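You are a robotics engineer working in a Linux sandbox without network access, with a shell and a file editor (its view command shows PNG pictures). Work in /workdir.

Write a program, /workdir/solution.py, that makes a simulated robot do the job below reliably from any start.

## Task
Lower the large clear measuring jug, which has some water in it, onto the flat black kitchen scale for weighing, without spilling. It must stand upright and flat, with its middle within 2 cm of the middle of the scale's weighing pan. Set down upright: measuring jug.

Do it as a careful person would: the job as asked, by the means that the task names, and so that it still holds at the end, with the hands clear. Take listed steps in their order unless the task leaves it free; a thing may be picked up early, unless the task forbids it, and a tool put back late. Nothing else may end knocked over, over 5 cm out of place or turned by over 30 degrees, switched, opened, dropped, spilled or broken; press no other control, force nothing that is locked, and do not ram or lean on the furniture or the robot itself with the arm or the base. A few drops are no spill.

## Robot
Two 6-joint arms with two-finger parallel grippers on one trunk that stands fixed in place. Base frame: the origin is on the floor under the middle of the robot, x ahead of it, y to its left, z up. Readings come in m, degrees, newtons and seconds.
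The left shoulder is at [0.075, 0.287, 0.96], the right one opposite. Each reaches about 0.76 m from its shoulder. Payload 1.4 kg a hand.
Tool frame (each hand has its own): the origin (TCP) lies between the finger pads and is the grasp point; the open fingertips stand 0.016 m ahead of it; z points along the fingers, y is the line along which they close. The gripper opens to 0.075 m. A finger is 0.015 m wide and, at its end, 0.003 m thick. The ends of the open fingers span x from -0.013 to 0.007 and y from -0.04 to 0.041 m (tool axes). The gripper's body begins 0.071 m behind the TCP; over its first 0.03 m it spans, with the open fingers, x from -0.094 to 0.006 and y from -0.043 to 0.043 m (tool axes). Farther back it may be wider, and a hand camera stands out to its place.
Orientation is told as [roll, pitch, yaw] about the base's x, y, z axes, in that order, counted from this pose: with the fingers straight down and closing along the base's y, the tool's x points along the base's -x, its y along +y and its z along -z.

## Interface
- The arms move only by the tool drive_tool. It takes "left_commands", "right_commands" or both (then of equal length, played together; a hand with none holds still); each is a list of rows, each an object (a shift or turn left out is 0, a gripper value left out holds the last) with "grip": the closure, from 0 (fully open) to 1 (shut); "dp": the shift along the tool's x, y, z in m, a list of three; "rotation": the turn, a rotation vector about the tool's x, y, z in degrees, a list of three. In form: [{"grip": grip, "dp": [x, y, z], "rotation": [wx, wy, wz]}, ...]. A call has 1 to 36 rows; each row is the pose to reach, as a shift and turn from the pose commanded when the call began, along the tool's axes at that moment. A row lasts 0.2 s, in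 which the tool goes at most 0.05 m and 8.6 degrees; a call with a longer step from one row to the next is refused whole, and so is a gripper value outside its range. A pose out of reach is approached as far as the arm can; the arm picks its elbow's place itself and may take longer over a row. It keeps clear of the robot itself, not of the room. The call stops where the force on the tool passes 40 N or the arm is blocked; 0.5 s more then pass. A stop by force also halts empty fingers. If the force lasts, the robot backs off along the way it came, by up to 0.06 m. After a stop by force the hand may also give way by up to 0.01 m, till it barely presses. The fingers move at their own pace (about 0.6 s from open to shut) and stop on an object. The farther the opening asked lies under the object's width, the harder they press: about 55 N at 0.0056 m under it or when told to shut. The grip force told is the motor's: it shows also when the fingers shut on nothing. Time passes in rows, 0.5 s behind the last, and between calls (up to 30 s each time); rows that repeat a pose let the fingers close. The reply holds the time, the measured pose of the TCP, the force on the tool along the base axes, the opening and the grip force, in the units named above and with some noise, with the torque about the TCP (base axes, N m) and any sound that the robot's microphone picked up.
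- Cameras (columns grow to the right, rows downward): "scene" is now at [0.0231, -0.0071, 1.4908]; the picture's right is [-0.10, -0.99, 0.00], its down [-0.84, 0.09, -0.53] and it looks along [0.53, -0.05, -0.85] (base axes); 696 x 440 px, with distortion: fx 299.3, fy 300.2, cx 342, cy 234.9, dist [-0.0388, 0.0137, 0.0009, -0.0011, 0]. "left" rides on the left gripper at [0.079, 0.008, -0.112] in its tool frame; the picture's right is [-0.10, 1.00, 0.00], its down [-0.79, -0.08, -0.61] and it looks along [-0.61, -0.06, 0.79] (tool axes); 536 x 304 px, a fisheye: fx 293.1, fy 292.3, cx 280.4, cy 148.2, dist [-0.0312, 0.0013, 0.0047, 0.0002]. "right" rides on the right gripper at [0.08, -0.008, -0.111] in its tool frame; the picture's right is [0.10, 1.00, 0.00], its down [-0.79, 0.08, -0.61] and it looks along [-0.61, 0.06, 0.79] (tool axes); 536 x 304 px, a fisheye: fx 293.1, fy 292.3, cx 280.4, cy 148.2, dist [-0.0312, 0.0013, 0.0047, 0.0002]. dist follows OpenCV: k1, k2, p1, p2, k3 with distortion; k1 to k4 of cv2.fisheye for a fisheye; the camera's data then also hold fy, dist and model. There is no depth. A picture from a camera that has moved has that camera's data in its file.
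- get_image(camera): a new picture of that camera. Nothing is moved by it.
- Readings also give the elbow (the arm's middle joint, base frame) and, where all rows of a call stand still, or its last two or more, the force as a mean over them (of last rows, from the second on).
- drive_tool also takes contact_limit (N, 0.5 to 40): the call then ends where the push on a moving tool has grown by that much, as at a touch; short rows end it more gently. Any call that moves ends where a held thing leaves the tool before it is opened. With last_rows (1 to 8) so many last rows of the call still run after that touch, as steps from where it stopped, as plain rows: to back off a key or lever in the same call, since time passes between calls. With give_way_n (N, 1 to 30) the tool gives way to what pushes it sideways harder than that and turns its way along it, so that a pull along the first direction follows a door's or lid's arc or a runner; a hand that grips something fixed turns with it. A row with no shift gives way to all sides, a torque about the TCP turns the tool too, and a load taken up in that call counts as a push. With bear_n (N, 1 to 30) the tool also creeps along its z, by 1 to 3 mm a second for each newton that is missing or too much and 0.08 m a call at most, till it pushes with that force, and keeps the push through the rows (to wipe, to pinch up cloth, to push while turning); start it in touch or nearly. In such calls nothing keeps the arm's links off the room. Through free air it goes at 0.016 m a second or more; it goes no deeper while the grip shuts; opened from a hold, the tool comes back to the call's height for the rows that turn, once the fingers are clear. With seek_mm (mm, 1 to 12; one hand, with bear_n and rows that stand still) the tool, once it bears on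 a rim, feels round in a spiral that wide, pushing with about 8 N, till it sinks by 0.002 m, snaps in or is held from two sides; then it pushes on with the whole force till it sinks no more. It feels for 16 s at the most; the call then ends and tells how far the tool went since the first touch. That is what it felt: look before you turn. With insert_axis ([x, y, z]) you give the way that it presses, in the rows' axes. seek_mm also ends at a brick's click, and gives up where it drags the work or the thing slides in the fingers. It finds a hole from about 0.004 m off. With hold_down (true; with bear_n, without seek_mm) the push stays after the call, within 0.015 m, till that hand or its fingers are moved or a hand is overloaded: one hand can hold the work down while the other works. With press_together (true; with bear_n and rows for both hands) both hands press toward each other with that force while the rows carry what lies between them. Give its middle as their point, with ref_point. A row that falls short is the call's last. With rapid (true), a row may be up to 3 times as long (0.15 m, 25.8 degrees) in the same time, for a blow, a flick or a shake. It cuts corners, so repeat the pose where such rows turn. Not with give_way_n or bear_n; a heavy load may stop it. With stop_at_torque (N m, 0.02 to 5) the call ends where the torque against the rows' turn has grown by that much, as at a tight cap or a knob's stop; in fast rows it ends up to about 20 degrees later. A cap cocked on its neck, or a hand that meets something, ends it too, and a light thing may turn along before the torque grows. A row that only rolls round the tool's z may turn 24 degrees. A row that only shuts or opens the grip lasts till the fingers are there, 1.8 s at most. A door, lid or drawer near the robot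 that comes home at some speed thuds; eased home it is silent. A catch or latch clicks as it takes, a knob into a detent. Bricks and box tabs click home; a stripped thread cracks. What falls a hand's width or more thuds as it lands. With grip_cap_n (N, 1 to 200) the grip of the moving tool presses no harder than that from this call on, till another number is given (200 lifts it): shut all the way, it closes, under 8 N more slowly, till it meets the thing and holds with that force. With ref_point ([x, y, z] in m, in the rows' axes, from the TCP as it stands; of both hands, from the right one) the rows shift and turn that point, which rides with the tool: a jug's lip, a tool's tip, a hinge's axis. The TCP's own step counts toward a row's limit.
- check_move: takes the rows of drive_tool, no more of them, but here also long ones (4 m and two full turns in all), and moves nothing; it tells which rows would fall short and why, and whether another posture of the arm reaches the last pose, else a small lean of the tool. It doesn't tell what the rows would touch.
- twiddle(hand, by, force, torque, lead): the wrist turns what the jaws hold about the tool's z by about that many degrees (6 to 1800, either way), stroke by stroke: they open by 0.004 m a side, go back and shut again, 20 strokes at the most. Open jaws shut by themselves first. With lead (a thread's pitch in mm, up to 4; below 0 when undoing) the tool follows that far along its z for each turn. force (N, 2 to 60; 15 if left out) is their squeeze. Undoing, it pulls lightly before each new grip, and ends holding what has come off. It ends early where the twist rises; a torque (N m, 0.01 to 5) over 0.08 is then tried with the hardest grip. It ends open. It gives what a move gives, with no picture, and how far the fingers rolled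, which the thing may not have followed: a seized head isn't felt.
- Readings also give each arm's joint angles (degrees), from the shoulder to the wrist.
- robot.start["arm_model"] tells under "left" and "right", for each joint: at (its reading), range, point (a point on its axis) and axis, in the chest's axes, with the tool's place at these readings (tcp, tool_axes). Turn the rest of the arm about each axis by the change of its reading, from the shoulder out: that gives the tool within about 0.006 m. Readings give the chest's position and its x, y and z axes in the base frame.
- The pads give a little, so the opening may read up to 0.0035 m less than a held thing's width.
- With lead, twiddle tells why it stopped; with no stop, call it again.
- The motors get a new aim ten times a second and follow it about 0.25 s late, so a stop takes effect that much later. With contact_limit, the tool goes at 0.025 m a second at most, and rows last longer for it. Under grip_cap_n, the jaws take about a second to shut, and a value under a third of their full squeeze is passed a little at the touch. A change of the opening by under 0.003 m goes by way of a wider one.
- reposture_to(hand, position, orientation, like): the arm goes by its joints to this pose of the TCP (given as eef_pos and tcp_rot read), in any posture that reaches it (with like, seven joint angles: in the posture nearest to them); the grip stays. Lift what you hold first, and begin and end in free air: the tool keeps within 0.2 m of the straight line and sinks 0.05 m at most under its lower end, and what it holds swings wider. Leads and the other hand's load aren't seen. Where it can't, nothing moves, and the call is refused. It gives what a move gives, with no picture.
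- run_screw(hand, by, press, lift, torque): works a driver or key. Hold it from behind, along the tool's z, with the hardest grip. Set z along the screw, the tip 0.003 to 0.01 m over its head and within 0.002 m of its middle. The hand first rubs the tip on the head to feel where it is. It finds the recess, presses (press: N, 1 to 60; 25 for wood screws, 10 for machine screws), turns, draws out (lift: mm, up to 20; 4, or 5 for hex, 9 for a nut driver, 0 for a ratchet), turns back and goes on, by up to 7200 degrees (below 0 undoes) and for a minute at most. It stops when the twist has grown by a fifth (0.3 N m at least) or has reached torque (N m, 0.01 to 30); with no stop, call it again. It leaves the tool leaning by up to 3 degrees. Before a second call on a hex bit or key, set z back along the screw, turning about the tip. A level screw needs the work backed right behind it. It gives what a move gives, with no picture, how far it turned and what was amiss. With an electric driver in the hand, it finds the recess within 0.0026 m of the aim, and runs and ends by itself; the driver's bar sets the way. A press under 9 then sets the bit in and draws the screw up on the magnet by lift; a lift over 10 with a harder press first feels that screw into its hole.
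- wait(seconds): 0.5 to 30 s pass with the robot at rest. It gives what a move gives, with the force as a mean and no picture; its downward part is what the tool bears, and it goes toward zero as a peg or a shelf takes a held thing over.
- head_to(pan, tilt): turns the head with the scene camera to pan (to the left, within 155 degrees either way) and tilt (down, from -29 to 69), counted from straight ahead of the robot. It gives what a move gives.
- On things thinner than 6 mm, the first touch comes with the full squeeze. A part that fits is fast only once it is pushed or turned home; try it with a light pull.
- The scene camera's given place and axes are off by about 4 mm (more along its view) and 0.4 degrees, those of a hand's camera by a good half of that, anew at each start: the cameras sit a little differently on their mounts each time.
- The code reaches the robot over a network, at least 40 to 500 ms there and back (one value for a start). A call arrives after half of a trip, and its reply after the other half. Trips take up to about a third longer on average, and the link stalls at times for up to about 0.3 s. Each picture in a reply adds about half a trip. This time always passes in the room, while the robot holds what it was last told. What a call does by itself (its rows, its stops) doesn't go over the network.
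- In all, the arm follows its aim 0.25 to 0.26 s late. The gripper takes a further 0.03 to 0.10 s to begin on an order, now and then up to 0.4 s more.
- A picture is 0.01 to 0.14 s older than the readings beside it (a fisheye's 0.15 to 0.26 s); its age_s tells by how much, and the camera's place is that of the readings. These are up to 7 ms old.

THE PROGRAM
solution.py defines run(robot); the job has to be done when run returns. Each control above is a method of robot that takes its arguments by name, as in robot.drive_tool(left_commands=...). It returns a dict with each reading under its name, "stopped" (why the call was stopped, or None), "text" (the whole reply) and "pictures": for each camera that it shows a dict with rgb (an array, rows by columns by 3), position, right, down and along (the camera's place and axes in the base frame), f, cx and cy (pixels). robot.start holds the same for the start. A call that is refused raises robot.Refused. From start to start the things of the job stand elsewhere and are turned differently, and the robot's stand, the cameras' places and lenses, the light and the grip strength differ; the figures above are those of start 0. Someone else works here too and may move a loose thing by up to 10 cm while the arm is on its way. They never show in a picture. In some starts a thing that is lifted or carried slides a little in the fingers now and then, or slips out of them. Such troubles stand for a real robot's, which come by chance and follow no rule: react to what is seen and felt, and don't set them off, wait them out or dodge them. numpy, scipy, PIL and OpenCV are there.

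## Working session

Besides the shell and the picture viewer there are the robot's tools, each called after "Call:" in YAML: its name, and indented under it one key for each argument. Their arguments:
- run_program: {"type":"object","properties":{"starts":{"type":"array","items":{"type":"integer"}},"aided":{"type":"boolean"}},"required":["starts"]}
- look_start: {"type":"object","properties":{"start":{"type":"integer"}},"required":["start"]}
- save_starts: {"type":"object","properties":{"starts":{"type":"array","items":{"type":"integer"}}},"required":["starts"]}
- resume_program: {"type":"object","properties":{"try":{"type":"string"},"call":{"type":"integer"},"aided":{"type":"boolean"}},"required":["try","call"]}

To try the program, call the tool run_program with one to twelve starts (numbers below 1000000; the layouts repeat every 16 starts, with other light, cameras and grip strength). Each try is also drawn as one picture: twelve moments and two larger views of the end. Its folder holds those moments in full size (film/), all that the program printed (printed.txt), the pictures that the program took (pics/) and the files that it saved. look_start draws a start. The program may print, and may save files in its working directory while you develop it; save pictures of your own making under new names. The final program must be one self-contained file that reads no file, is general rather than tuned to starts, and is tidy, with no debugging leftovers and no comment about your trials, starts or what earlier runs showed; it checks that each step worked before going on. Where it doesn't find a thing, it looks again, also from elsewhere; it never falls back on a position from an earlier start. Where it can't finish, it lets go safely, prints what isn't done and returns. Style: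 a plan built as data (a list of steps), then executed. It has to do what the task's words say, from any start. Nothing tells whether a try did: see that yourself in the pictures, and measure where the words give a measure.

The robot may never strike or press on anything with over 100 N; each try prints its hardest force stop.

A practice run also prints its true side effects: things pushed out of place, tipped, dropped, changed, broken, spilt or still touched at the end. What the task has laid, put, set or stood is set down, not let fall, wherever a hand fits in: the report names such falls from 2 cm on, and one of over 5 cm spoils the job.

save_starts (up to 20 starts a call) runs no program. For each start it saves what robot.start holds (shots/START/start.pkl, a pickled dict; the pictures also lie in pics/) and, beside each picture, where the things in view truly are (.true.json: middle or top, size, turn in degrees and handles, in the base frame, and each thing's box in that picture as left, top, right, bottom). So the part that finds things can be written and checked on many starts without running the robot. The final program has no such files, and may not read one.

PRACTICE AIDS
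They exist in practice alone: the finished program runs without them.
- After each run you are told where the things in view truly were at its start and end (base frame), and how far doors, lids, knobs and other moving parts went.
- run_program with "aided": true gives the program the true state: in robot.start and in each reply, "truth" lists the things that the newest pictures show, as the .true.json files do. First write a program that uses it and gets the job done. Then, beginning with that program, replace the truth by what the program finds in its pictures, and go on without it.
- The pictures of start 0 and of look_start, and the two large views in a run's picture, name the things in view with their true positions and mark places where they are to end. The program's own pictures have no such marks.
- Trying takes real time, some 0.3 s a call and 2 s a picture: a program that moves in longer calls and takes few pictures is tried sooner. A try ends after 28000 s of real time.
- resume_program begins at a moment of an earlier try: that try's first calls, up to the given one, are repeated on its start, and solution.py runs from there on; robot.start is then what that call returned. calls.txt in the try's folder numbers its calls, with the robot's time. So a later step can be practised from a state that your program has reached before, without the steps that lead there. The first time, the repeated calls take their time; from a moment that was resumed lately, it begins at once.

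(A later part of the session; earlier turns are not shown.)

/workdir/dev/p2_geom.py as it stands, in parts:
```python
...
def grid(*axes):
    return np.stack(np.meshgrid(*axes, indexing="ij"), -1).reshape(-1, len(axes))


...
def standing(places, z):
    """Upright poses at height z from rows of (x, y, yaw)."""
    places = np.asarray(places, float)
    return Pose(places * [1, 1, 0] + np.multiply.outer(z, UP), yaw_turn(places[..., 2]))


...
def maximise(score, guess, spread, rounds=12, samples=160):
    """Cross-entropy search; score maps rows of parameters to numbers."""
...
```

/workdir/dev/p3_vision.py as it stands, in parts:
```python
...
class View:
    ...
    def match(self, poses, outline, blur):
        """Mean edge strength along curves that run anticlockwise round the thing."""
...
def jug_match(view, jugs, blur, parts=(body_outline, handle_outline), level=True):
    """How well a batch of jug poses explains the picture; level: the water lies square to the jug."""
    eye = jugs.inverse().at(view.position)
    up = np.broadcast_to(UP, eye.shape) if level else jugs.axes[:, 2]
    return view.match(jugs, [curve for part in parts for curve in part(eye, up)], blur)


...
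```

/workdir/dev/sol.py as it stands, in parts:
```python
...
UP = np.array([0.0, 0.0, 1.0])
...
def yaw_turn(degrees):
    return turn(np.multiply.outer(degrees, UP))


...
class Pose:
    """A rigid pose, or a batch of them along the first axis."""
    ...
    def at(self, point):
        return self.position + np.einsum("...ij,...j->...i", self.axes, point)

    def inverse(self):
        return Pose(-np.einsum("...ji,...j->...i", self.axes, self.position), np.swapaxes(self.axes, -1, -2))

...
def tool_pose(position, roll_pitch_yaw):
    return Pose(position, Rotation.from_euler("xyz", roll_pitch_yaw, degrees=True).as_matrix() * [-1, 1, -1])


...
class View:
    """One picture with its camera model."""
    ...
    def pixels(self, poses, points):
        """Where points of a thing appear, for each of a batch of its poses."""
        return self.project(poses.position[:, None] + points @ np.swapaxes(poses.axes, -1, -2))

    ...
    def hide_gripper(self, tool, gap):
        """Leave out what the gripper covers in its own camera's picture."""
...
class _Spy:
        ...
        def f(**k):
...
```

Call:
run_program:
  starts: [0,4,10,13]
  aided: true

```text
start 0: the program ran to its end; ended at 102 s after 63 calls; force stops 0; side effects: scale was pushed out of place; jug is still touched; picture: runs/005_start0/film.png
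truly, at the start (base frame, m): measuring jug middle [0.472, -0.143, 0.852], turned -90.0 degrees; kitchen scale pan top [0.598, 0.13, 0.798], turned -90.0 degrees; kitchen scale tare button middle [0.494, 0.075, 0.799], slid to -0.0 (shut 0.0, open 0.002); kitchen scale middle [0.58, 0.13, 0.789], turned -90.0 degrees
truly, at the end (base frame, m): measuring jug middle [0.711, 0.015, 0.857], turned -132.0 degrees; kitchen scale pan top [0.508, 0.277, 0.798], turned -46.0 degrees; wax pick middle [0.737, -0.187, 0.79], turned 99.0 degrees; ribbon bow middle [0.834, -0.202, 0.789], turned to -4.5 degrees (shut -9.0, open 60.0); kitchen scale tare button middle [0.471, 0.165, 0.799], slid to -0.0 (shut 0.0, open 0.002); card front middle [0.829, -0.263, 0.788], turned to -0.0 degrees (shut 0.0, open 172.0); card strip middle [0.915, 0.16, 0.78], turned -84.0 degrees; kitchen scale middle [0.495, 0.264, 0.789], turned -46.0 degrees; card strip middle [0.915, 0.205, 0.78], turned -89.0 degrees; star punch middle [0.997, 0.058, 0.803], turned -90.0 degrees; punch lever middle [1.01, 0.07, 0.83], turned to -0.0 degrees (shut 0.0, open 16.0); nozzle cap middle [0.878, -0.347, 0.811], turned -10.0 degrees; card strip middle [0.915, 0.25, 0.78], turned -94.0 degrees; tweezer grip middle [0.836, -0.396, 0.796], turned to -0.0 degrees (shut 0.0, open 4.0); tweezers middle [0.838, -0.389, 0.791], turned -99.0 degrees; card offcut middle [0.675, 0.394, 0.784], turned -95.0 degrees
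truly, parts that move: kitchen scale tare button slides from 0 (shut) to 2 (open) mm: -0 at the start, -0 to -0 on the way, -0 at the end; card front turns from 0 (shut) to 172 (open) degrees: -0 at the start, -0 to -0 on the way, -0 at the end; tweezer grip turns from 0 (shut) to 4 (open) degrees: -0 at the start, -0 to -0 on the way, -0 at the end; ribbon bow turns from -4 (shut) to 60 (open) degrees: 0 at the start, 0 to 0 on the way, 0 at the end; ribbon bow turns from -9 (shut) to 60 (open) degrees: -4.5 at the start, -4.5 to -4.5 on the way, -4.5 at the end; ribbon bow turns from -9 (shut) to 60 (open) degrees: -4.5 at the start, -4.5 to -4.5 on the way, -4.5 at the end; punch lever turns from 0 (shut) to 16 (open) degrees: -0 at the start, -0 to -0 on the way, -0 at the end; ribbon bow turns from -4 (shut) to 60 (open) degrees: 0 at the start, 0 to 0 on the way, 0 at the end
SETBACK stopped in row 35 (right hand): the arm was blocked; the commanded pose is now the measured one

start 4: the program ran to its end; ended at 90 s after 56 calls; force stops 0; side effects: scale was pushed out of place; jug is still touched; picture: runs/005_start4/film.png
truly, at the start (base frame, m): measuring jug middle [0.653, -0.098, 0.852], turned -90.0 degrees; kitchen scale pan top [0.698, 0.13, 0.798], turned -90.0 degrees; kitchen scale tare button middle [0.594, 0.075, 0.799], slid to -0.0 (shut 0.0, open 0.002); kitchen scale middle [0.68, 0.13, 0.789], turned -90.0 degrees
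truly, at the end (base frame, m): measuring jug middle [0.683, 0.099, 0.869], turned -35.0 degrees; kitchen scale pan top [0.698, 0.217, 0.798], turned -93.0 degrees; kitchen scale tare button middle [0.591, 0.168, 0.799], slid to -0.0 (shut 0.0, open 0.002); kitchen scale middle [0.68, 0.218, 0.789], turned -93.0 degrees; wax pick middle [0.837, -0.187, 0.79], turned 99.0 degrees; ribbon bow middle [0.934, -0.203, 0.789], turned to -4.5 degrees (shut -9.0, open 60.0); card strip middle [1.015, 0.16, 0.78], turned -84.0 degrees; ribbon bow middle [0.938, -0.233, 0.792], turned to 0.0 degrees (shut -4.0, open 60.0); card strip middle [1.015, 0.205, 0.78], turned -89.0 degrees; card front middle [0.929, -0.263, 0.788], turned to -0.0 degrees (shut 0.0, open 172.0); card strip middle [1.015, 0.25, 0.78], turned -94.0 degrees; star punch middle [1.097, 0.058, 0.803], turned -90.0 degrees; punch lever middle [1.11, 0.07, 0.83], turned to -0.0 degrees (shut 0.0, open 16.0); card offcut middle [0.775, 0.394, 0.784], turned -95.0 degrees; card offcut middle [0.775, 0.418, 0.784], turned -91.0 degrees; scrap tray middle [0.775, 0.43, 0.792], turned -90.0 degrees
truly, parts that move: kitchen scale tare button slides from 0 (shut) to 2 (open) mm: -0 at the start, -0 to -0 on the way, -0 at the end; card front turns from 0 (shut) to 172 (open) degrees: -0 at the start, -0 to -0 on the way, -0 at the end; ribbon bow turns from -4 (shut) to 60 (open) degrees: 0 at the start, 0 to 0 on the way, 0 at the end; ribbon bow turns from -9 (shut) to 60 (open) degrees: -4.5 at the start, -4.5 to -4.5 on the way, -4.5 at the end; tweezer grip turns from 0 (shut) to 4 (open) degrees: -0 at the start, -0 to -0 on the way, -0 at the end; punch lever turns from 0 (shut) to 16 (open) degrees: -0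 at the start, -0 to -0 on the way, -0 at the end
SETBACK stopped in row 29 (right hand): the arm was blocked (hand on something outside); the commanded pose is now the measured one

start 10: the program ran to its end; ended at 22 s after 13 calls; force stops 0; side effects: jug is still touched; picture: runs/005_start10/film.png
truly, at the start (base frame, m): measuring jug middle [0.431, -0.264, 0.852], turned -90.0 degrees; kitchen scale pan top [0.598, 0.13, 0.798], turned -90.0 degrees; kitchen scale tare button middle [0.494, 0.075, 0.799], slid to -0.0 (shut 0.0, open 0.002); kitchen scale middle [0.58, 0.13, 0.789], turned -90.0 degrees
truly, at the end (base frame, m): measuring jug middle [0.432, -0.265, 0.852], turned -88.0 degrees; kitchen scale pan top [0.598, 0.13, 0.798], turned -90.0 degrees; wax pick middle [0.737, -0.187, 0.79], turned 99.0 degrees; feathery paper snowflake middle [0.787, -0.382, 0.786], turned -72.0 degrees; pick cap middle [0.791, -0.43, 0.791], turned 69.0 degrees; pointed paper snowflake middle [0.811, -0.428, 0.786], turned -70.0 degrees; christmas card middle [0.828, -0.262, 0.786], turned -103.0 degrees; tweezer grip middle [0.836, -0.396, 0.796], turned to -0.0 degrees (shut 0.0, open 4.0); card front middle [0.829, -0.263, 0.788], turned to -0.0 degrees (shut 0.0, open 172.0); tweezers middle [0.838, -0.389, 0.791], turned -99.0 degrees; ribbon bow middle [0.838, -0.233, 0.792], turned to 0.0 degrees (shut -4.0, open 60.0); ribbon bow middle [0.834, -0.202, 0.789], turned to -4.5 degrees (shut -9.0, open 60.0); kitchen scale tare button middle [0.494, 0.075, 0.799], slid to -0.0 (shut 0.0, open 0.002); nozzle cap middle [0.878, -0.347, 0.811], turned -10.0 degrees
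truly, parts that move: kitchen scale tare button slides from 0 (shut) to 2 (open) mm: -0 at the start, -0 to -0 on the way, -0 at the end; tweezer grip turns from 0 (shut) to 4 (open) degrees: -0 at the start, -0 to -0 on the way, -0 at the end; card front turns from 0 (shut) to 172 (open) degrees: -0 at the start, -0 to -0 on the way, -0 at the end; ribbon bow turns from -4 (shut) to 60 (open) degrees: 0 at the start, 0 to 0 on the way, 0 at the end; ribbon bow turns from -9 (shut) to 60 (open) degrees: -4.5 at the start, -4.5 to -4.5 on the way, -4.5 at the end
CRASH Traceback (most recent call last):
File "solution.py", line 637, in run
File "solution.py", line 603, in run
File "solution.py", line 538, in turn_handle
TypeError: unsupported operand type(s) for *: 'NoneType' and 'float'

start 13: the program ran to its end; ended at 12 s after 8 calls; force stops 0; side effects: none; picture: runs/005_start13/film.png
truly, at the start (base frame, m): measuring jug middle [0.586, -0.301, 0.852], turned -90.0 degrees; kitchen scale pan top [0.598, 0.08, 0.798], turned -90.0 degrees; kitchen scale tare button middle [0.494, 0.025, 0.799], slid to -0.0 (shut 0.0, open 0.002); kitchen scale middle [0.58, 0.08, 0.789], turned -90.0 degrees
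truly, at the end (base frame, m): measuring jug middle [0.586, -0.301, 0.852], turned -90.0 degrees; kitchen scale pan top [0.598, 0.08, 0.798], turned -90.0 degrees; paper star middle [0.74, -0.54, 0.786], turned -73.0 degrees; paper star middle [0.768, -0.525, 0.786], turned -85.0 degrees; pointed paper snowflake middle [0.758, -0.58, 0.786], turned -82.0 degrees; pick cap middle [0.791, -0.48, 0.791], turned 69.0 degrees; feathery paper snowflake middle [0.787, -0.432, 0.786], turned -72.0 degrees; paper star middle [0.79, -0.548, 0.786], turned -60.0 degrees; pointed paper snowflake middle [0.811, -0.478, 0.786], turned -70.0 degrees; wax pick middle [0.737, -0.237, 0.79], turned 99.0 degrees; tweezer grip middle [0.836, -0.446, 0.796], turned to -0.0 degrees (shut 0.0, open 4.0); tweezers middle [0.838, -0.439, 0.791], turned -99.0 degrees; card front middle [0.829, -0.313, 0.788], turned to -0.0 degrees (shut 0.0, open 172.0); glue bottle middle [0.88, -0.469, 0.811], turned 0.0 degrees; nozzle cap middle [0.878, -0.397, 0.811], turned -10.0 degrees; ribbon bow middle [0.838, -0.283, 0.792], turned to 0.0 degrees (shut -4.0, open 60.0)
truly, parts that move: kitchen scale tare button slides from 0 (shut) to 2 (open) mm: -0 at the start, -0 to -0 on the way, -0 at the end; tweezer grip turns from 0 (shut) to 4 (open) degrees: -0 at the start, -0 to -0 on the way, -0 at the end; card front turns from 0 (shut) to 172 (open) degrees: -0 at the start, -0 to -0 on the way, -0 at the end; ribbon bow turns from -4 (shut) to 60 (open) degrees: 0 at the start, 0 to 0 on the way, 0 at the end
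SETBACK the jug is no longer where it was
```

```bash
cd /workdir/runs; sed 's/ F \[[^]]*\]//' 005_start0/trace.txt | grep -v get_image | head -62; grep '#' 005_start13/trace.txt;  sed 's/ F \[[^]]*\]//' 005_start4/trace.txt | grep -v get_image | sed -n '/grip_handle/,/set_down/p'
```

```text
== clear_view
  1 l 2.7 [0.2202, 0.4485, 1.03] [0.2, 0.1, 0.5] g 0.0751 0.1 ([0.472, -0.143, 0.852], -90.0, 0) 
  2 r 4.8 [0.3398, -0.45, 1.0292] [0.4, -34.2, 9.8] g 0.0751 0.2 ([0.472, -0.143, 0.852], -90.0, 0) 
  3 head_to -3 51
== survey
   # find_scale [0.5857 0.1264 0.4769] 1.977 [99.8738 58.2688]
   # find_jug [  0.4729  -0.1322 -89.8041] 1.939 1.327
== turn_handle
   # swing -28 skew -8
  5 r 9.9 [0.4495, -0.3103, 1.0199] [1.3, -52.9, 74.0] g 0.0751 0.0 ([0.472, -0.143, 0.852], -90.0, 0) 
   # find_jug [  0.4729  -0.1322 -89.7626] 1.927 1.23
  7 r 12.9 [0.4488, -0.3134, 0.884] [0.8, -52.9, 74.8] g 0.0751 0.0 ([0.472, -0.143, 0.852], -90.0, 0) 
   # find_jug [  0.4729  -0.1322 -89.8351] 1.93 1.258
   # refine tcp err [-0.0316 -0.0064 -0.0015] rot [-0.8822 -3.3334 -7.2337] 1.112 0.499
  10 r 15.8 [0.4484, -0.3132, 0.883] [1.2, -52.9, 74.5] g 0.0461 0.0 ([0.472, -0.143, 0.852], -90.0, 0) 
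  11 r 17.7 [0.4756, -0.2692, 0.8717] [1.6, -53.0, 74.1] g 0.0461 0.0 ([0.472, -0.143, 0.852], -90.0, 0) 
  12 r 19.8 [0.4972, -0.2173, 0.8633] [-0.8, -54.6, 82.8] g 0.0461 0.0 ([0.478, -0.122, 0.852], -83.0, 0) 
  13 r 21.3 [0.4968, -0.2166, 0.8625] [0.3, -54.7, 81.7] g 0.0302 0.4 ([0.48, -0.122, 0.852], -80.0, 0) 
  14 r 24.6 [0.4435, -0.2191, 0.8603] [1.7, -53.1, 54.5] g 0.0302 0.0 ([0.48, -0.122, 0.852], -80.0, 0) 
  15 r 25.7 [0.4439, -0.22, 0.8614] [1.1, -52.9, 54.6] g 0.0461 0.1 ([0.48, -0.122, 0.852], -80.0, 0) 
  16 r 27.6 [0.4058, -0.2752, 0.8788] [0.5, -52.8, 54.8] g 0.0461 0.0 ([0.48, -0.122, 0.852], -80.0, 0) 
  17 r 28.9 [0.4038, -0.2751, 0.8797] [0.7, -52.9, 55.0] g 0.0751 0.2 ([0.48, -0.122, 0.852], -80.0, 0) 
   # find_scale [0.5857 0.1265 0.4512] 1.982 [100.5039  58.3591]
   # find_jug [  0.4781  -0.1117 -79.8144] 1.938 1.272
== grip_handle
  19 r 31.4 [0.4679, -0.2801, 0.9795] [2.9, -59.9, 79.3] g 0.0751 0.1 ([0.48, -0.122, 0.852], -80.0, 0) 
   # find_jug [  0.4781  -0.1117 -79.8592] 1.93 1.252
  21 r 34.4 [0.4651, -0.2893, 0.8551] [2.4, -60.2, 79.7] g 0.0751 0.0 ([0.48, -0.122, 0.852], -80.0, 0) 
   # find_jug [  0.4781  -0.1117 -79.8503] 1.938 1.279
   # refine tcp err [-0.0161 -0.0068 -0.0147] rot [ 3.2504 -3.094  -3.0631] 0.859 0.628
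  24 r 37.0 [0.4649, -0.2893, 0.8548] [2.6, -60.2, 79.6] g 0.0499 0.0 ([0.48, -0.122, 0.852], -80.0, 0) 
  25 r 39.1 [0.4886, -0.2284, 0.8637] [9.5, -57.8, 76.5] g 0.0499 0.0 ([0.48, -0.122, 0.852], -80.0, 0) 
  26 r 41.4 [0.509, -0.2036, 0.8861] [9.4, -59.6, 86.5] g 0.0499 0.1 ([0.48, -0.122, 0.852], -79.0, 0) 
  27 r 42.3 [0.5088, -0.2012, 0.8859] [8.8, -59.7, 87.6] g 0.0499 0.1 ([0.48, -0.122, 0.852], -79.0, 0) 
  28 r 43.5 [0.5083, -0.1971, 0.8868] [8.4, -59.7, 88.5] g 0.0499 0.1 ([0.48, -0.122, 0.852], -79.0, 0) 
  29 r 44.4 [0.5081, -0.1942, 0.8879] [8.0, -59.8, 89.2] g 0.0499 0.1 ([0.48, -0.122, 0.852], -79.0, 0) 
  30 r 45.3 [0.5086, -0.1937, 0.8882] [6.8, -60.0, 90.6] g 0.0502 0.6 ([0.48, -0.122, 0.852], -79.0, 0) 
   # grip at [0.095  0.0007 0.1012]
  32 r 47.7 [0.5079, -0.1932, 0.8863] [6.9, -60.0, 90.5] g 0.0215 15.3 ([0.489, -0.121, 0.854], -77.0, 2) 
  33 r 48.8 [0.5077, -0.193, 0.8863] [6.9, -60.0, 90.5] g 0.0209 53.9 ([0.489, -0.121, 0.854], -77.0, 2) 
== lift
  35 r 50.4 [0.5087, -0.1916, 0.8882] [6.5, -59.2, 91.5] g 0.0209 53.6 ([0.489, -0.12, 0.854], -76.0, 2) 
  36 r 52.8 [0.5075, -0.1865, 0.9073] [7.6, -59.2, 89.0] g 0.0215 54.5 ([0.493, -0.12, 0.856], -80.0, 3) 
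  37 r 53.7 [0.5075, -0.1865, 0.9073] [7.6, -59.2, 89.0] g 0.0215 55.1 ([0.493, -0.12, 0.856], -80.0, 3) 
  38 r 55.0 [0.5065, -0.1869, 0.9091] [6.4, -58.8, 90.2] g 0.0215 54.8 ([0.493, -0.121, 0.856], -80.0, 4) 
  39 r 56.2 [0.5049, -0.1872, 0.9136] [5.7, -58.8, 90.9] g 0.0212 54.9 ([0.492, -0.124, 0.858], -81.0, 6) 
  40 r 57.3 [0.5035, -0.1879, 0.9165] [4.8, -58.9, 91.8] g 0.0212 55.2 ([0.491, -0.126, 0.86], -81.0, 7) 
== carry
  43 r 59.8 [0.5339, -0.1824, 0.9317] [2.9, -60.7, 88.7] g 0.022 55.4 ([0.521, -0.127, 0.864], -85.0, 12) 
  44 r 62.0 [0.5875, -0.1472, 0.9242] [1.7, -63.4, 84.4] g 0.022 55.1 ([0.582, -0.088, 0.861], -92.0, 9) 
  47 r 64.9 [0.6189, -0.0747, 0.9194] [10.5, -65.4, 71.9] g 0.022 54.8 ([0.616, -0.011, 0.861], -97.0, 10) 
  48 r 67.0 [0.6394, -0.0246, 0.9231] [0.9, -61.4, 73.4] g 0.022 54.7 ([0.651, 0.032, 0.862], -105.0, 10) 
  51 r 69.8 [0.6455, 0.036, 0.914] [-2.0, -64.2, 70.4] g 0.0217 55.4 ([0.672, 0.091, 0.858], -113.0, 6) 
  52 r 71.7 [0.6339, 0.0785, 0.9088] [6.5, -65.4, 57.2] g 0.0215 55.4 ([0.669, 0.132, 0.856], -119.0, 4) 
  55 r 74.8 [0.6018, 0.0955, 0.9031] [13.6, -62.5, 51.5] g 0.0215 55.1 ([0.637, 0.153, 0.852], -119.0, 0) 
  56 r 77.4 [0.5601, 0.0888, 0.9054] [17.0, -56.1, 51.3] g 0.0217 54.7 ([0.594, 0.149, 0.853], -117.0, 0) 
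  57 r 80.0 [0.5249, 0.064, 0.918] [15.4, -50.9, 57.0] g 0.0217 54.8 ([0.55, 0.123, 0.858], -113.0, 6) 
  58 r 82.9 [0.5139, 0.0256, 0.9197] [12.2, -49.3, 62.5] g 0.0217 55.1 ([0.532, 0.088, 0.859], -109.0, 6) 
== set_down
  59 r 88.0 [0.5606, -0.025, 0.9144] [-1.4, -51.8, 70.7] g 0.0215 55.5 ([0.587, 0.037, 0.859], -111.0, 8) 
  60 r 92.9 [0.6393, -0.0093, 0.9054] [-15.9, -61.0, 80.2] g 0.0215 54.9 ([0.671, 0.056, 0.859], -113.0, 11) 
  61 r 101.2 [0.6641, -0.0422, 0.8928] [-19.7, -70.6, 64.1] g 0.0217 54.5 ([0.711, 0.015, 0.857], -132.0, 9) stopped in row 35 (right hand): the arm was blocked; the commanded pose is now the measured one
   # find_scale [ 0.5887  0.0775 -0.4748] 1.968 [88.2446 52.5833]
   # find_jug [  0.5907  -0.2936 -90.7058] 1.42 0.766
   # swing -40 skew -28
   # find_jug [ 0.5905 -0.2933 15.5724] 1.387 0.607
== grip_handle
  19 r 36.8 [0.6005, -0.27, 0.9391] [0.1, -57.2, 74.2] g 0.0749 0.1 ([0.654, -0.099, 0.852], -87.0, 0) 
   # find_jug [  0.6567  -0.0922 -87.7725] 1.723 0.886
  21 r 40.2 [0.5901, -0.2835, 0.8052] [2.7, -56.8, 72.2] g 0.0749 0.1 ([0.654, -0.099, 0.852], -87.0, 0) 
   # find_jug [  0.6565  -0.092  -88.8719] 1.717 0.871
   # refine tcp err [-0.0011 -0.0085 -0.0098] rot [ 3.6779  2.8018 -0.4532] 0.798 0.596
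  24 r 43.6 [0.5865, -0.2829, 0.8013] [4.0, -56.7, 71.1] g 0.0502 0.1 ([0.654, -0.099, 0.852], -87.0, 0) 
  25 r 46.1 [0.602, -0.2126, 0.8037] [0.4, -53.7, 74.9] g 0.0502 0.0 ([0.654, -0.099, 0.852], -87.0, 0) 
  26 r 48.6 [0.6307, -0.2015, 0.8521] [-5.5, -55.6, 85.0] g 0.0502 0.1 ([0.654, -0.099, 0.852], -87.0, 0) 
  27 r 49.7 [0.6274, -0.201, 0.8434] [-2.9, -55.4, 83.0] g 0.0502 0.1 ([0.654, -0.099, 0.852], -87.0, 0) 
  28 r 50.9 [0.6276, -0.2009, 0.8439] [-3.1, -55.4, 83.1] g 0.0502 0.0 ([0.654, -0.099, 0.852], -87.0, 0) 
  29 r 52.0 [0.6277, -0.2008, 0.8438] [-3.2, -55.5, 83.2] g 0.0502 0.0 ([0.654, -0.099, 0.852], -87.0, 0) 
  30 r 53.1 [0.6277, -0.2008, 0.8438] [-3.2, -55.5, 83.2] g 0.0502 0.0 ([0.654, -0.099, 0.852], -87.0, 0) 
   # grip at [ 0.1187 -0.0324  0.0573]
  32 r 55.8 [0.6278, -0.2006, 0.8439] [-3.4, -55.5, 83.5] g 0.0201 0.1 ([0.654, -0.099, 0.852], -87.0, 0) 
  33 r 57.1 [0.6278, -0.2005, 0.8439] [-3.4, -55.5, 83.5] g 0.0 41.0 ([0.654, -0.099, 0.852], -87.0, 0) 
== lift
  35 r 59.0 [0.6281, -0.1979, 0.8486] [-4.0, -55.5, 84.2] g 0.0 41.0 ([0.654, -0.099, 0.852], -87.0, 0) 
  36 r 60.5 [0.6251, -0.1938, 0.849] [-2.1, -55.5, 82.8] g 0.0 41.6 ([0.654, -0.099, 0.852], -87.0, 0) 
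  37 r 62.0 [0.6213, -0.1919, 0.85] [0.5, -55.4, 80.3] g 0.0 41.5 ([0.654, -0.099, 0.852], -87.0, 0) 
  38 r 63.3 [0.627, -0.1908, 0.8653] [-3.7, -55.7, 83.8] g 0.0 41.8 ([0.654, -0.099, 0.852], -87.0, 0) 
  39 r 65.2 [0.6237, -0.1893, 0.8791] [-2.5, -55.8, 82.4] g 0.0 41.4 ([0.654, -0.099, 0.852], -87.0, 0) 
  40 r 66.6 [0.6208, -0.192, 0.8984] [-5.4, -55.7, 85.3] g 0.0 41.6 ([0.654, -0.099, 0.852], -87.0, 0) 
== carry
  43 r 69.9 [0.6426, -0.1881, 0.8457] [-7.2, -52.6, 76.2] g 0.0 41.1 ([0.662, -0.099, 0.852], -78.0, 0) 
  44 r 72.6 [0.7272, -0.1465, 0.8643] [-25.5, -53.8, 81.2] g 0.0 41.7 ([0.684, -0.086, 0.852], -52.0, 0) 
  47 r 75.5 [0.734, -0.1126, 0.8489] [-25.9, -55.5, 78.5] g 0.0 41.5 ([0.687, -0.053, 0.852], -44.0, 0) 
  48 r 77.4 [0.7473, -0.0728, 0.8404] [-31.0, -58.8, 76.8] g 0.0 41.8 ([0.689, -0.014, 0.852], -34.0, 0) 
  51 r 80.7 [0.7666, -0.0367, 0.8622] [-45.9, -65.7, 80.1] g 0.0 42.1 ([0.698, 0.01, 0.861], -27.0, 11) 
  54 r 89.1 [0.7261, 0.0312, 0.8826] [-69.3, -73.8, 75.8] g 0.0 41.1 ([0.682, 0.1, 0.869], -35.0, 24) stopped in row 29 (right hand): the arm was blocked (hand on something outside); the commanded pose is now the measured one
SETBACK stopped in row 29 (right hand): the arm was blocked (hand on something outside); the commanded pose is now the measured one
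```

```bash
cd /workdir/runs; python3 -c "
import pickle,re
for run in ('005_start0','005_start4'):
  for e in pickle.load(open(run+'/log.pkl','rb')):
    if e['call']=='drive_tool' and e['n']<50:
        x=[l for l in e['text'].split('\n') if not re.match('time|left_|right_|chest|head pan|.* joints allow',l)]
        if x: print(run,e['n'],x,e['right_joint angles'], [k for k in e if not re.match('time|left_|right_|chest|head pan|.* joints allow|call|kw|n$|truth|text|pictures|stopped',k)])
" | cut -c1-600 | head -12
```

```text
005_start0 5 ['right hand out of reach, approached as far as the arm can: row 11 (row 11: joint 4 at its end (1 is at the shoulder); short by 0.018 m and 7.0 degrees)'] [-17.3, 26.1, 0.0, 70.4, 87.5, 37.2, -94.0] ['right hand out of reach, approached as far as the arm can']
005_start0 19 ['right hand out of reach, approached as far as the arm can: row 5 (row 5: joint 4 at its end (1 is at the shoulder); short by 0.023 m and 5.0 degrees)'] [-14.4, 34.4, 0.0, 70.4, 87.1, 30.8, -102.1] ['right hand out of reach, approached as far as the arm can']
005_start0 26 ['right hand out of reach, approached as far as the arm can: row 8 (row 8: joint 4 at its end (1 is at the shoulder); short by 0.006 m and 2.0 degrees)'] [-3.0, 56.7, 0.0, 53.3, 87.3, 31.5, -104.6] ['right hand out of reach, approached as far as the arm can']
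005_start0 27 ['right hand out of reach, approached as far as the arm can: row 1 (row 1: joint 4 at its end (1 is at the shoulder); short by 0.003 m and 1.0 degrees)'] [-2.6, 56.8, 0.0, 53.2, 87.4, 31.5, -105.0] ['right hand out of reach, approached as far as the arm can']
005_start0 28 ['right hand out of reach, approached as far as the arm can: row 2 (row 2: joint 4 at its end (1 is at the shoulder); short by 0.006 m and 2.0 degrees)'] [-2.1, 56.8, 0.0, 53.0, 87.6, 31.5, -105.2] ['right hand out of reach, approached as far as the arm can']
005_start0 29 ['right hand out of reach, approached as far as the arm can: row 1 (row 1: joint 4 at its end (1 is at the shoulder); short by 0.004 m and 1.0 degrees)'] [-1.8, 56.8, 0.0, 52.7, 87.8, 31.5, -105.4] ['right hand out of reach, approached as far as the arm can']
005_start0 30 ['right hand out of reach, approached as far as the arm can: row 1 (row 1: joint 4 at its end (1 is at the shoulder); short by 0.003 m and 1.0 degrees)'] [-1.8, 56.8, 0.0, 52.7, 87.8, 31.3, -106.1] ['right hand out of reach, approached as far as the arm can']
005_start0 35 ['right hand out of reach, approached as far as the arm can: row 3 (row 3: joint 4 at its end (1 is at the shoulder); short by 0.007 m and 0.0 degrees)'] [-1.3, 56.8, 0.0, 52.3, 87.9, 32.1, -105.9] ['right hand out of reach, approached as far as the arm can']
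005_start0 37 ['right hand out of reach, approached as far as the arm can: row 1 (row 1: joint 4 at its end (1 is at the shoulder); short by 0.006 m and 1.0 degrees)'] [-0.7, 54.0, 0.0, 52.9, 87.3, 31.5, -102.1] ['right hand out of reach, approached as far as the arm can']
005_start0 38 ['right hand out of reach, approached as far as the arm can: row 3 (row 3: joint 4 at its end (1 is at the shoulder); short by 0.006 m and 1.0 degrees)'] [-0.7, 53.1, 0.0, 53.8, 86.7, 32.0, -102.1] ['right hand out of reach, approached as far as the arm can']
005_start0 39 ['right hand out of reach, approached as far as the arm can: row 2 (row 2: joint 4 at its end (1 is at the shoulder); short by 0.007 m and 1.0 degrees)'] [-0.7, 52.2, 0.0, 54.5, 86.7, 32.0, -102.3] ['right hand out of reach, approached as far as the arm can']
005_start0 40 ['right hand out of reach, approached as far as the arm can: row 2 (row 2: joint 4 at its end (1 is at the shoulder); short by 0.006 m and 1.0 degrees)'] [-0.8, 51.5, 0.0, 55.2, 86.9, 32.0, -102.9] ['right hand out of reach, approached as far as the arm can']
```

```bash
cd /workdir/dev; cat > tools.py <<'E'
from sol import *
import sol, pickle, glob, json
def load(run): return pickle.load(open(f'/workdir/runs/{run}/log.pkl','rb'))
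def thing(r,n):
    return next((t for t in r.get('truth') or [] if t['name']==n),None)
def truejug(r):
    j=thing(r,'measuring jug')
    if not j: return None
    R=yaw_turn(j['yaw']); return Pose(np.array(j['centre'])-R[:,0]*0.0135-[0,0,0.0722],R)
def tool(e): return tool_pose(e['right_eef_pos'],e['right_tcp_rot'])
def view(e):
    (c,p),=e['pictures'].items(); v=View(p)
    if c=='right': v.hide_gripper(tool(e),e['right_finger_gap'])
    return v
def draw(v,jug,k=4,size=110,lines=True,gain=1):
    J=Pose(jug.position[None],jug.axes[None]); eye=J.inverse().at(v.position)
    P=np.concatenate([v.pixels(J,c)[0] for f in (body_outline,handle_outline) for c in f(eye,UP[None])]); o=(P.min(0)+P.max(0))/2-size/2
    im=cv2.warpAffine(v.rgb,np.float32([[k,0,-o[0]*k],[0,k,-o[1]*k]]),(round(size*k),)*2,flags=cv2.INTER_CUBIC)
    if gain!=1: im=(im-np.median(im))*gain+128
    im=im.clip(0,255).astype('u1')
    if lines:
        for q in P: cv2.circle(im,tuple(np.round((q-o)*k).astype(int)),1,(255,0,0),-1)
    return im[::-1,::-1].copy() if v.fisheye else im
def sheet(ims,cols,name='/workdir/pics/z.png'):
    ims=list(ims)+[ims[0]*0]*(-len(ims)%cols)
    cv2.imwrite(name,np.vstack([np.hstack(ims[i:i+cols]) for i in range(0,len(ims),cols)])[...,::-1])
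def call(L,n): return next(e for e in L if e.get('n')==n)
E
python3 -c "
from tools import *
L=load('005_start0'); e=call(L,9); v=view(e); j=Pose(*next(x for x in L if 'jug' in x)['jug'])
ims=[draw(v,j,1.6,250),draw(v,j,1.6,250,False,2)]
L=load('005_start13'); e=call(L,6); ims+=[draw(view(e),truejug(e),2.5,160)]
sheet(ims,3)"
```

```text
(no output)
```

View /workdir/pics/z.png

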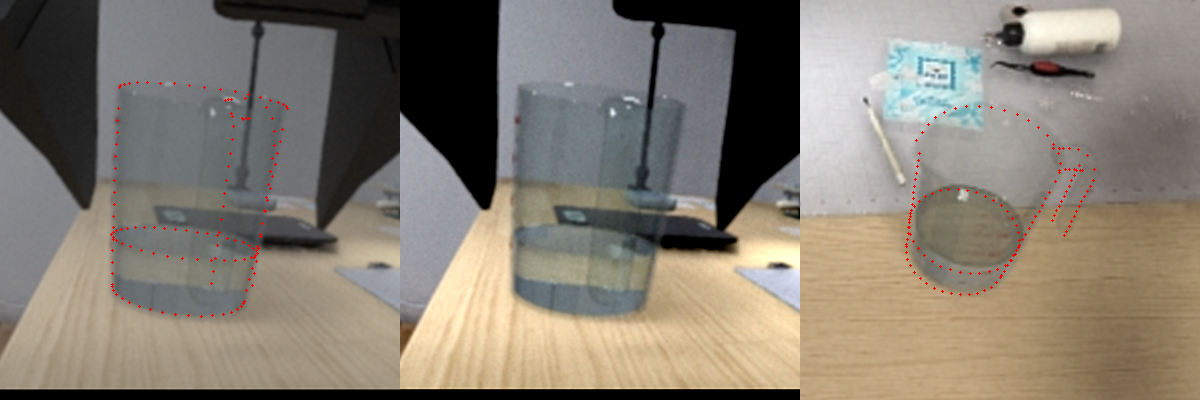

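Call:
save_starts:
  starts: [21,25,29,30,37,41,45,46,57,61,73,77,27,43,23,22,89,93,105,109]

```text
shots/21: start.pkl, pics/000_scene.true.json, pics/000_right.true.json, pics/000_left.true.json
shots/25: start.pkl, pics/000_scene.true.json, pics/000_right.true.json, pics/000_left.true.json
shots/29: start.pkl, pics/000_scene.true.json, pics/000_right.true.json, pics/000_left.true.json
shots/30: start.pkl, pics/000_scene.true.json, pics/000_right.true.json, pics/000_left.true.json
shots/37: start.pkl, pics/000_scene.true.json, pics/000_right.true.json, pics/000_left.true.json
shots/41: start.pkl, pics/000_scene.true.json, pics/000_right.true.json, pics/000_left.true.json
shots/45: start.pkl, pics/000_scene.true.json, pics/000_right.true.json, pics/000_left.true.json
shots/46: start.pkl, pics/000_scene.true.json, pics/000_right.true.json, pics/000_left.true.json
shots/57: start.pkl, pics/000_scene.true.json, pics/000_right.true.json, pics/000_left.true.json
shots/61: start.pkl, pics/000_scene.true.json, pics/000_right.true.json, pics/000_left.true.json
shots/73: start.pkl, pics/000_scene.true.json, pics/000_right.true.json, pics/000_left.true.json
shots/77: start.pkl, pics/000_scene.true.json, pics/000_right.true.json, pics/000_left.true.json
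shots/27: start.pkl, pics/000_scene.true.json, pics/000_right.true.json, pics/000_left.true.json
shots/43: start.pkl, pics/000_scene.true.json, pics/000_right.true.json, pics/000_left.true.json
shots/23: start.pkl, pics/000_scene.true.json, pics/000_right.true.json, pics/000_left.true.json
shots/22: start.pkl, pics/000_scene.true.json, pics/000_right.true.json, pics/000_left.true.json
shots/89: start.pkl, pics/000_scene.true.json, pics/000_right.true.json, pics/000_left.true.json
shots/93: start.pkl, pics/000_scene.true.json, pics/000_right.true.json, pics/000_left.true.json
shots/105: start.pkl, pics/000_scene.true.json, pics/000_right.true.json, pics/000_left.true.json
shots/109: start.pkl, pics/000_scene.true.json, pics/000_right.true.json, pics/000_left.true.json
```

```bash
cd /workdir/dev; cat > t5.py <<'E'
from tools import *
import os
sol.note=lambda *a,**k:None
D=[]
for s in sorted(map(int,os.listdir('../shots'))):
    if s%16 in (2,4,12): continue
    d=pickle.load(open(f'../shots/{s}/start.pkl','rb')); v=View(d['pictures']['scene'])
    t=json.load(open(f'../shots/{s}/pics/000_scene.true.json'))['things'][0]
    x=np.array([t['centre'][0],t['centre'][1]+0.0135,-90]);x0=x
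    for blur,sp in((2,[.008,.008,0]),(1,[.002,.002,0])):
        x,sc=maximise(lambda X:jug_match(v,standing(X,.78),blur),x,sp)
    D.append((s,v,x,x-x0))
E_=np.array([d[3] for d in D]); print('head err mean',E_.mean(0),'sd',E_.std(0),'max',abs(E_).max(0))
pickle.dump(D,open('D.pkl','wb'))
E
python3 t5.py; cat > t6.py <<'E'
from tools import *
D=pickle.load(open('D.pkl','rb'))
def field(v,blur,chans,win,tensor):
    L=np.log(cv2.GaussianBlur(v.rgb,(0,0),blur)+12); tot=0
    for mix,s0,w in chans:
        gy,gx=np.gradient(L@np.float32(mix)*blur)
        B=lambda a:cv2.GaussianBlur(a,(0,0),win*blur)
        a,b,c=B(gx*gx),B(gx*gy),B(gy*gy); e=a+c
        a=tensor*a+(1-tensor)*e+s0**2; c=tensor*c+(1-tensor)*e+s0**2; b=tensor*b
        det=a*c-b*b
        tot=tot+w*2*s0*np.dstack([c*gx-b*gy,a*gy-b*gx])/det[...,None]
    return np.float32(tot)
def ev(fn,parts=(handle_outline,)):
    out=[]
    for s,v,x,_ in D:
        v._edges={} 
        if fn: v._edges={1:fn(v)}
        y=np.arange(-180,180,1.); sc=jug_match(v,standing(x+grid((0,),(0,),y),.78),1,parts)
        out.append((sc[abs(y)<3].max(),sc[abs(y)>10].max()))
    o=np.array(out); r=o[:,1]/o[:,0]
    return f'true min {o[:,0].min():.2f} med {np.median(o[:,0]):.2f} false max {o[:,1].max():.2f} ratio worst {np.sort(r)[-3:].round(2)} mean {r.mean():.2f}'
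if __name__=='__main__':
  print('old',ev(None))
  lum=(-.6,-.4,0);ch=(-1,.5,.5);gr=(-.5,1,-.5)
  for blur in(0.8,1.0):
   for ten in (0,0.8):
    for chans in ([(lum,.015,1),(ch,.008,1)],[(lum,.03,1),(ch,.015,1)],[(lum,.02,1),(ch,.015,1),(gr,.01,1)],[(lum,.02,1),((-1,1,0),.012,1)]):
        print(blur,ten,[c[1] for c in chans],ev(lambda v:field(v,blur,chans,2,ten)))
E
python3 t6.py
```

```text
head err mean [0.0028 0.0007 0.    ] sd [0.005  0.0048 0.    ] max [0.0139 0.0103 0.    ]
old true min 0.19 med 0.98 false max 0.79 ratio worst [2.66 2.73 3.2 ] mean 0.80
0.8 0 [0.015, 0.008] true min 0.09 med 1.21 false max 0.88 ratio worst [2.33 4.58 5.66] mean 0.82
0.8 0 [0.03, 0.015] true min 0.14 med 1.18 false max 0.76 ratio worst [2.55 2.62 4.49] mean 0.76
0.8 0 [0.02, 0.015, 0.01] true min 0.20 med 1.45 false max 1.03 ratio worst [1.96 3.62 3.66] mean 0.71
0.8 0 [0.02, 0.012] true min 0.20 med 1.27 false max 0.83 ratio worst [2.13 2.87 3.3 ] mean 0.67
0.8 0.8 [0.015, 0.008] true min 0.11 med 1.35 false max 0.91 ratio worst [2.08 4.22 5.33] mean 0.80
0.8 0.8 [0.03, 0.015] true min 0.15 med 1.25 false max 0.83 ratio worst [2.36 2.55 4.42] mean 0.76
0.8 0.8 [0.02, 0.015, 0.01] true min 0.23 med 1.56 false max 1.23 ratio worst [1.96 3.47 3.6 ] mean 0.72
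0.8 0.8 [0.02, 0.012] true min 0.23 med 1.39 false max 0.91 ratio worst [1.96 2.83 3.15] mean 0.68
1.0 0 [0.015, 0.008] true min 0.05 med 1.28 false max 0.96 ratio worst [ 2.32  9.13 10.17] mean 1.09
1.0 0 [0.03, 0.015] true min 0.11 med 1.26 false max 0.86 ratio worst [2.21 3.36 5.95] mean 0.81
1.0 0 [0.02, 0.015, 0.01] true min 0.18 med 1.55 false max 1.07 ratio worst [2.26 3.95 5.28] mean 0.77
1.0 0 [0.02, 0.012] true min 0.19 med 1.35 false max 0.87 ratio worst [1.95 3.57 3.68] mean 0.69
1.0 0.8 [0.015, 0.008] true min 0.07 med 1.40 false max 1.01 ratio worst [2.15 6.88 8.46] mean 0.97
1.0 0.8 [0.03, 0.015] true min 0.14 med 1.35 false max 0.88 ratio worst [2.13 3.18 5.25] mean 0.80
1.0 0.8 [0.02, 0.015, 0.01] true min 0.21 med 1.67 false max 1.32 ratio worst [2.35 3.66 4.94] mean 0.77
1.0 0.8 [0.02, 0.012] true min 0.22 med 1.47 false max 0.93 ratio worst [1.94 3.43 3.45] mean 0.70
```

```bash
cd /workdir/dev; python3 -c "
from t6 import *
R=[]
for s,v,x,_ in D:
    v._edges={1:field(v,0.8,[((-.6,-.4,0),.02,1),((-1,1,0),.012,1)],2,0.5)}
    y=np.arange(-180,180,1.); sc=jug_match(v,standing(x+grid((0,),(0,),y),.78),1,[handle_outline])
    R.append((sc[abs(y)>10].max()/sc[abs(y)<3].max(),s,y[abs(y)>10][sc[abs(y)>10].argmax()],draw(v,standing(x,.78),3,120,False)))
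R.sort(key=lambda r:-r[0]); print([(round(r[0],2),)+r[1:3] for r in R[:8]]); sheet([r[3] for r in R[:8]],4)"
```

```text
[(np.float64(3.18), 25, np.float64(-116.0)), (np.float64(2.82), 105, np.float64(-117.0)), (np.float64(2.05), 57, np.float64(-124.0)), (np.float64(1.82), 41, np.float64(-42.0)), (np.float64(0.59), 9, np.float64(82.0)), (np.float64(0.55), 73, np.float64(-79.0)), (np.float64(0.54), 61, np.float64(106.0)), (np.float64(0.53), 45, np.float64(104.0))]
```

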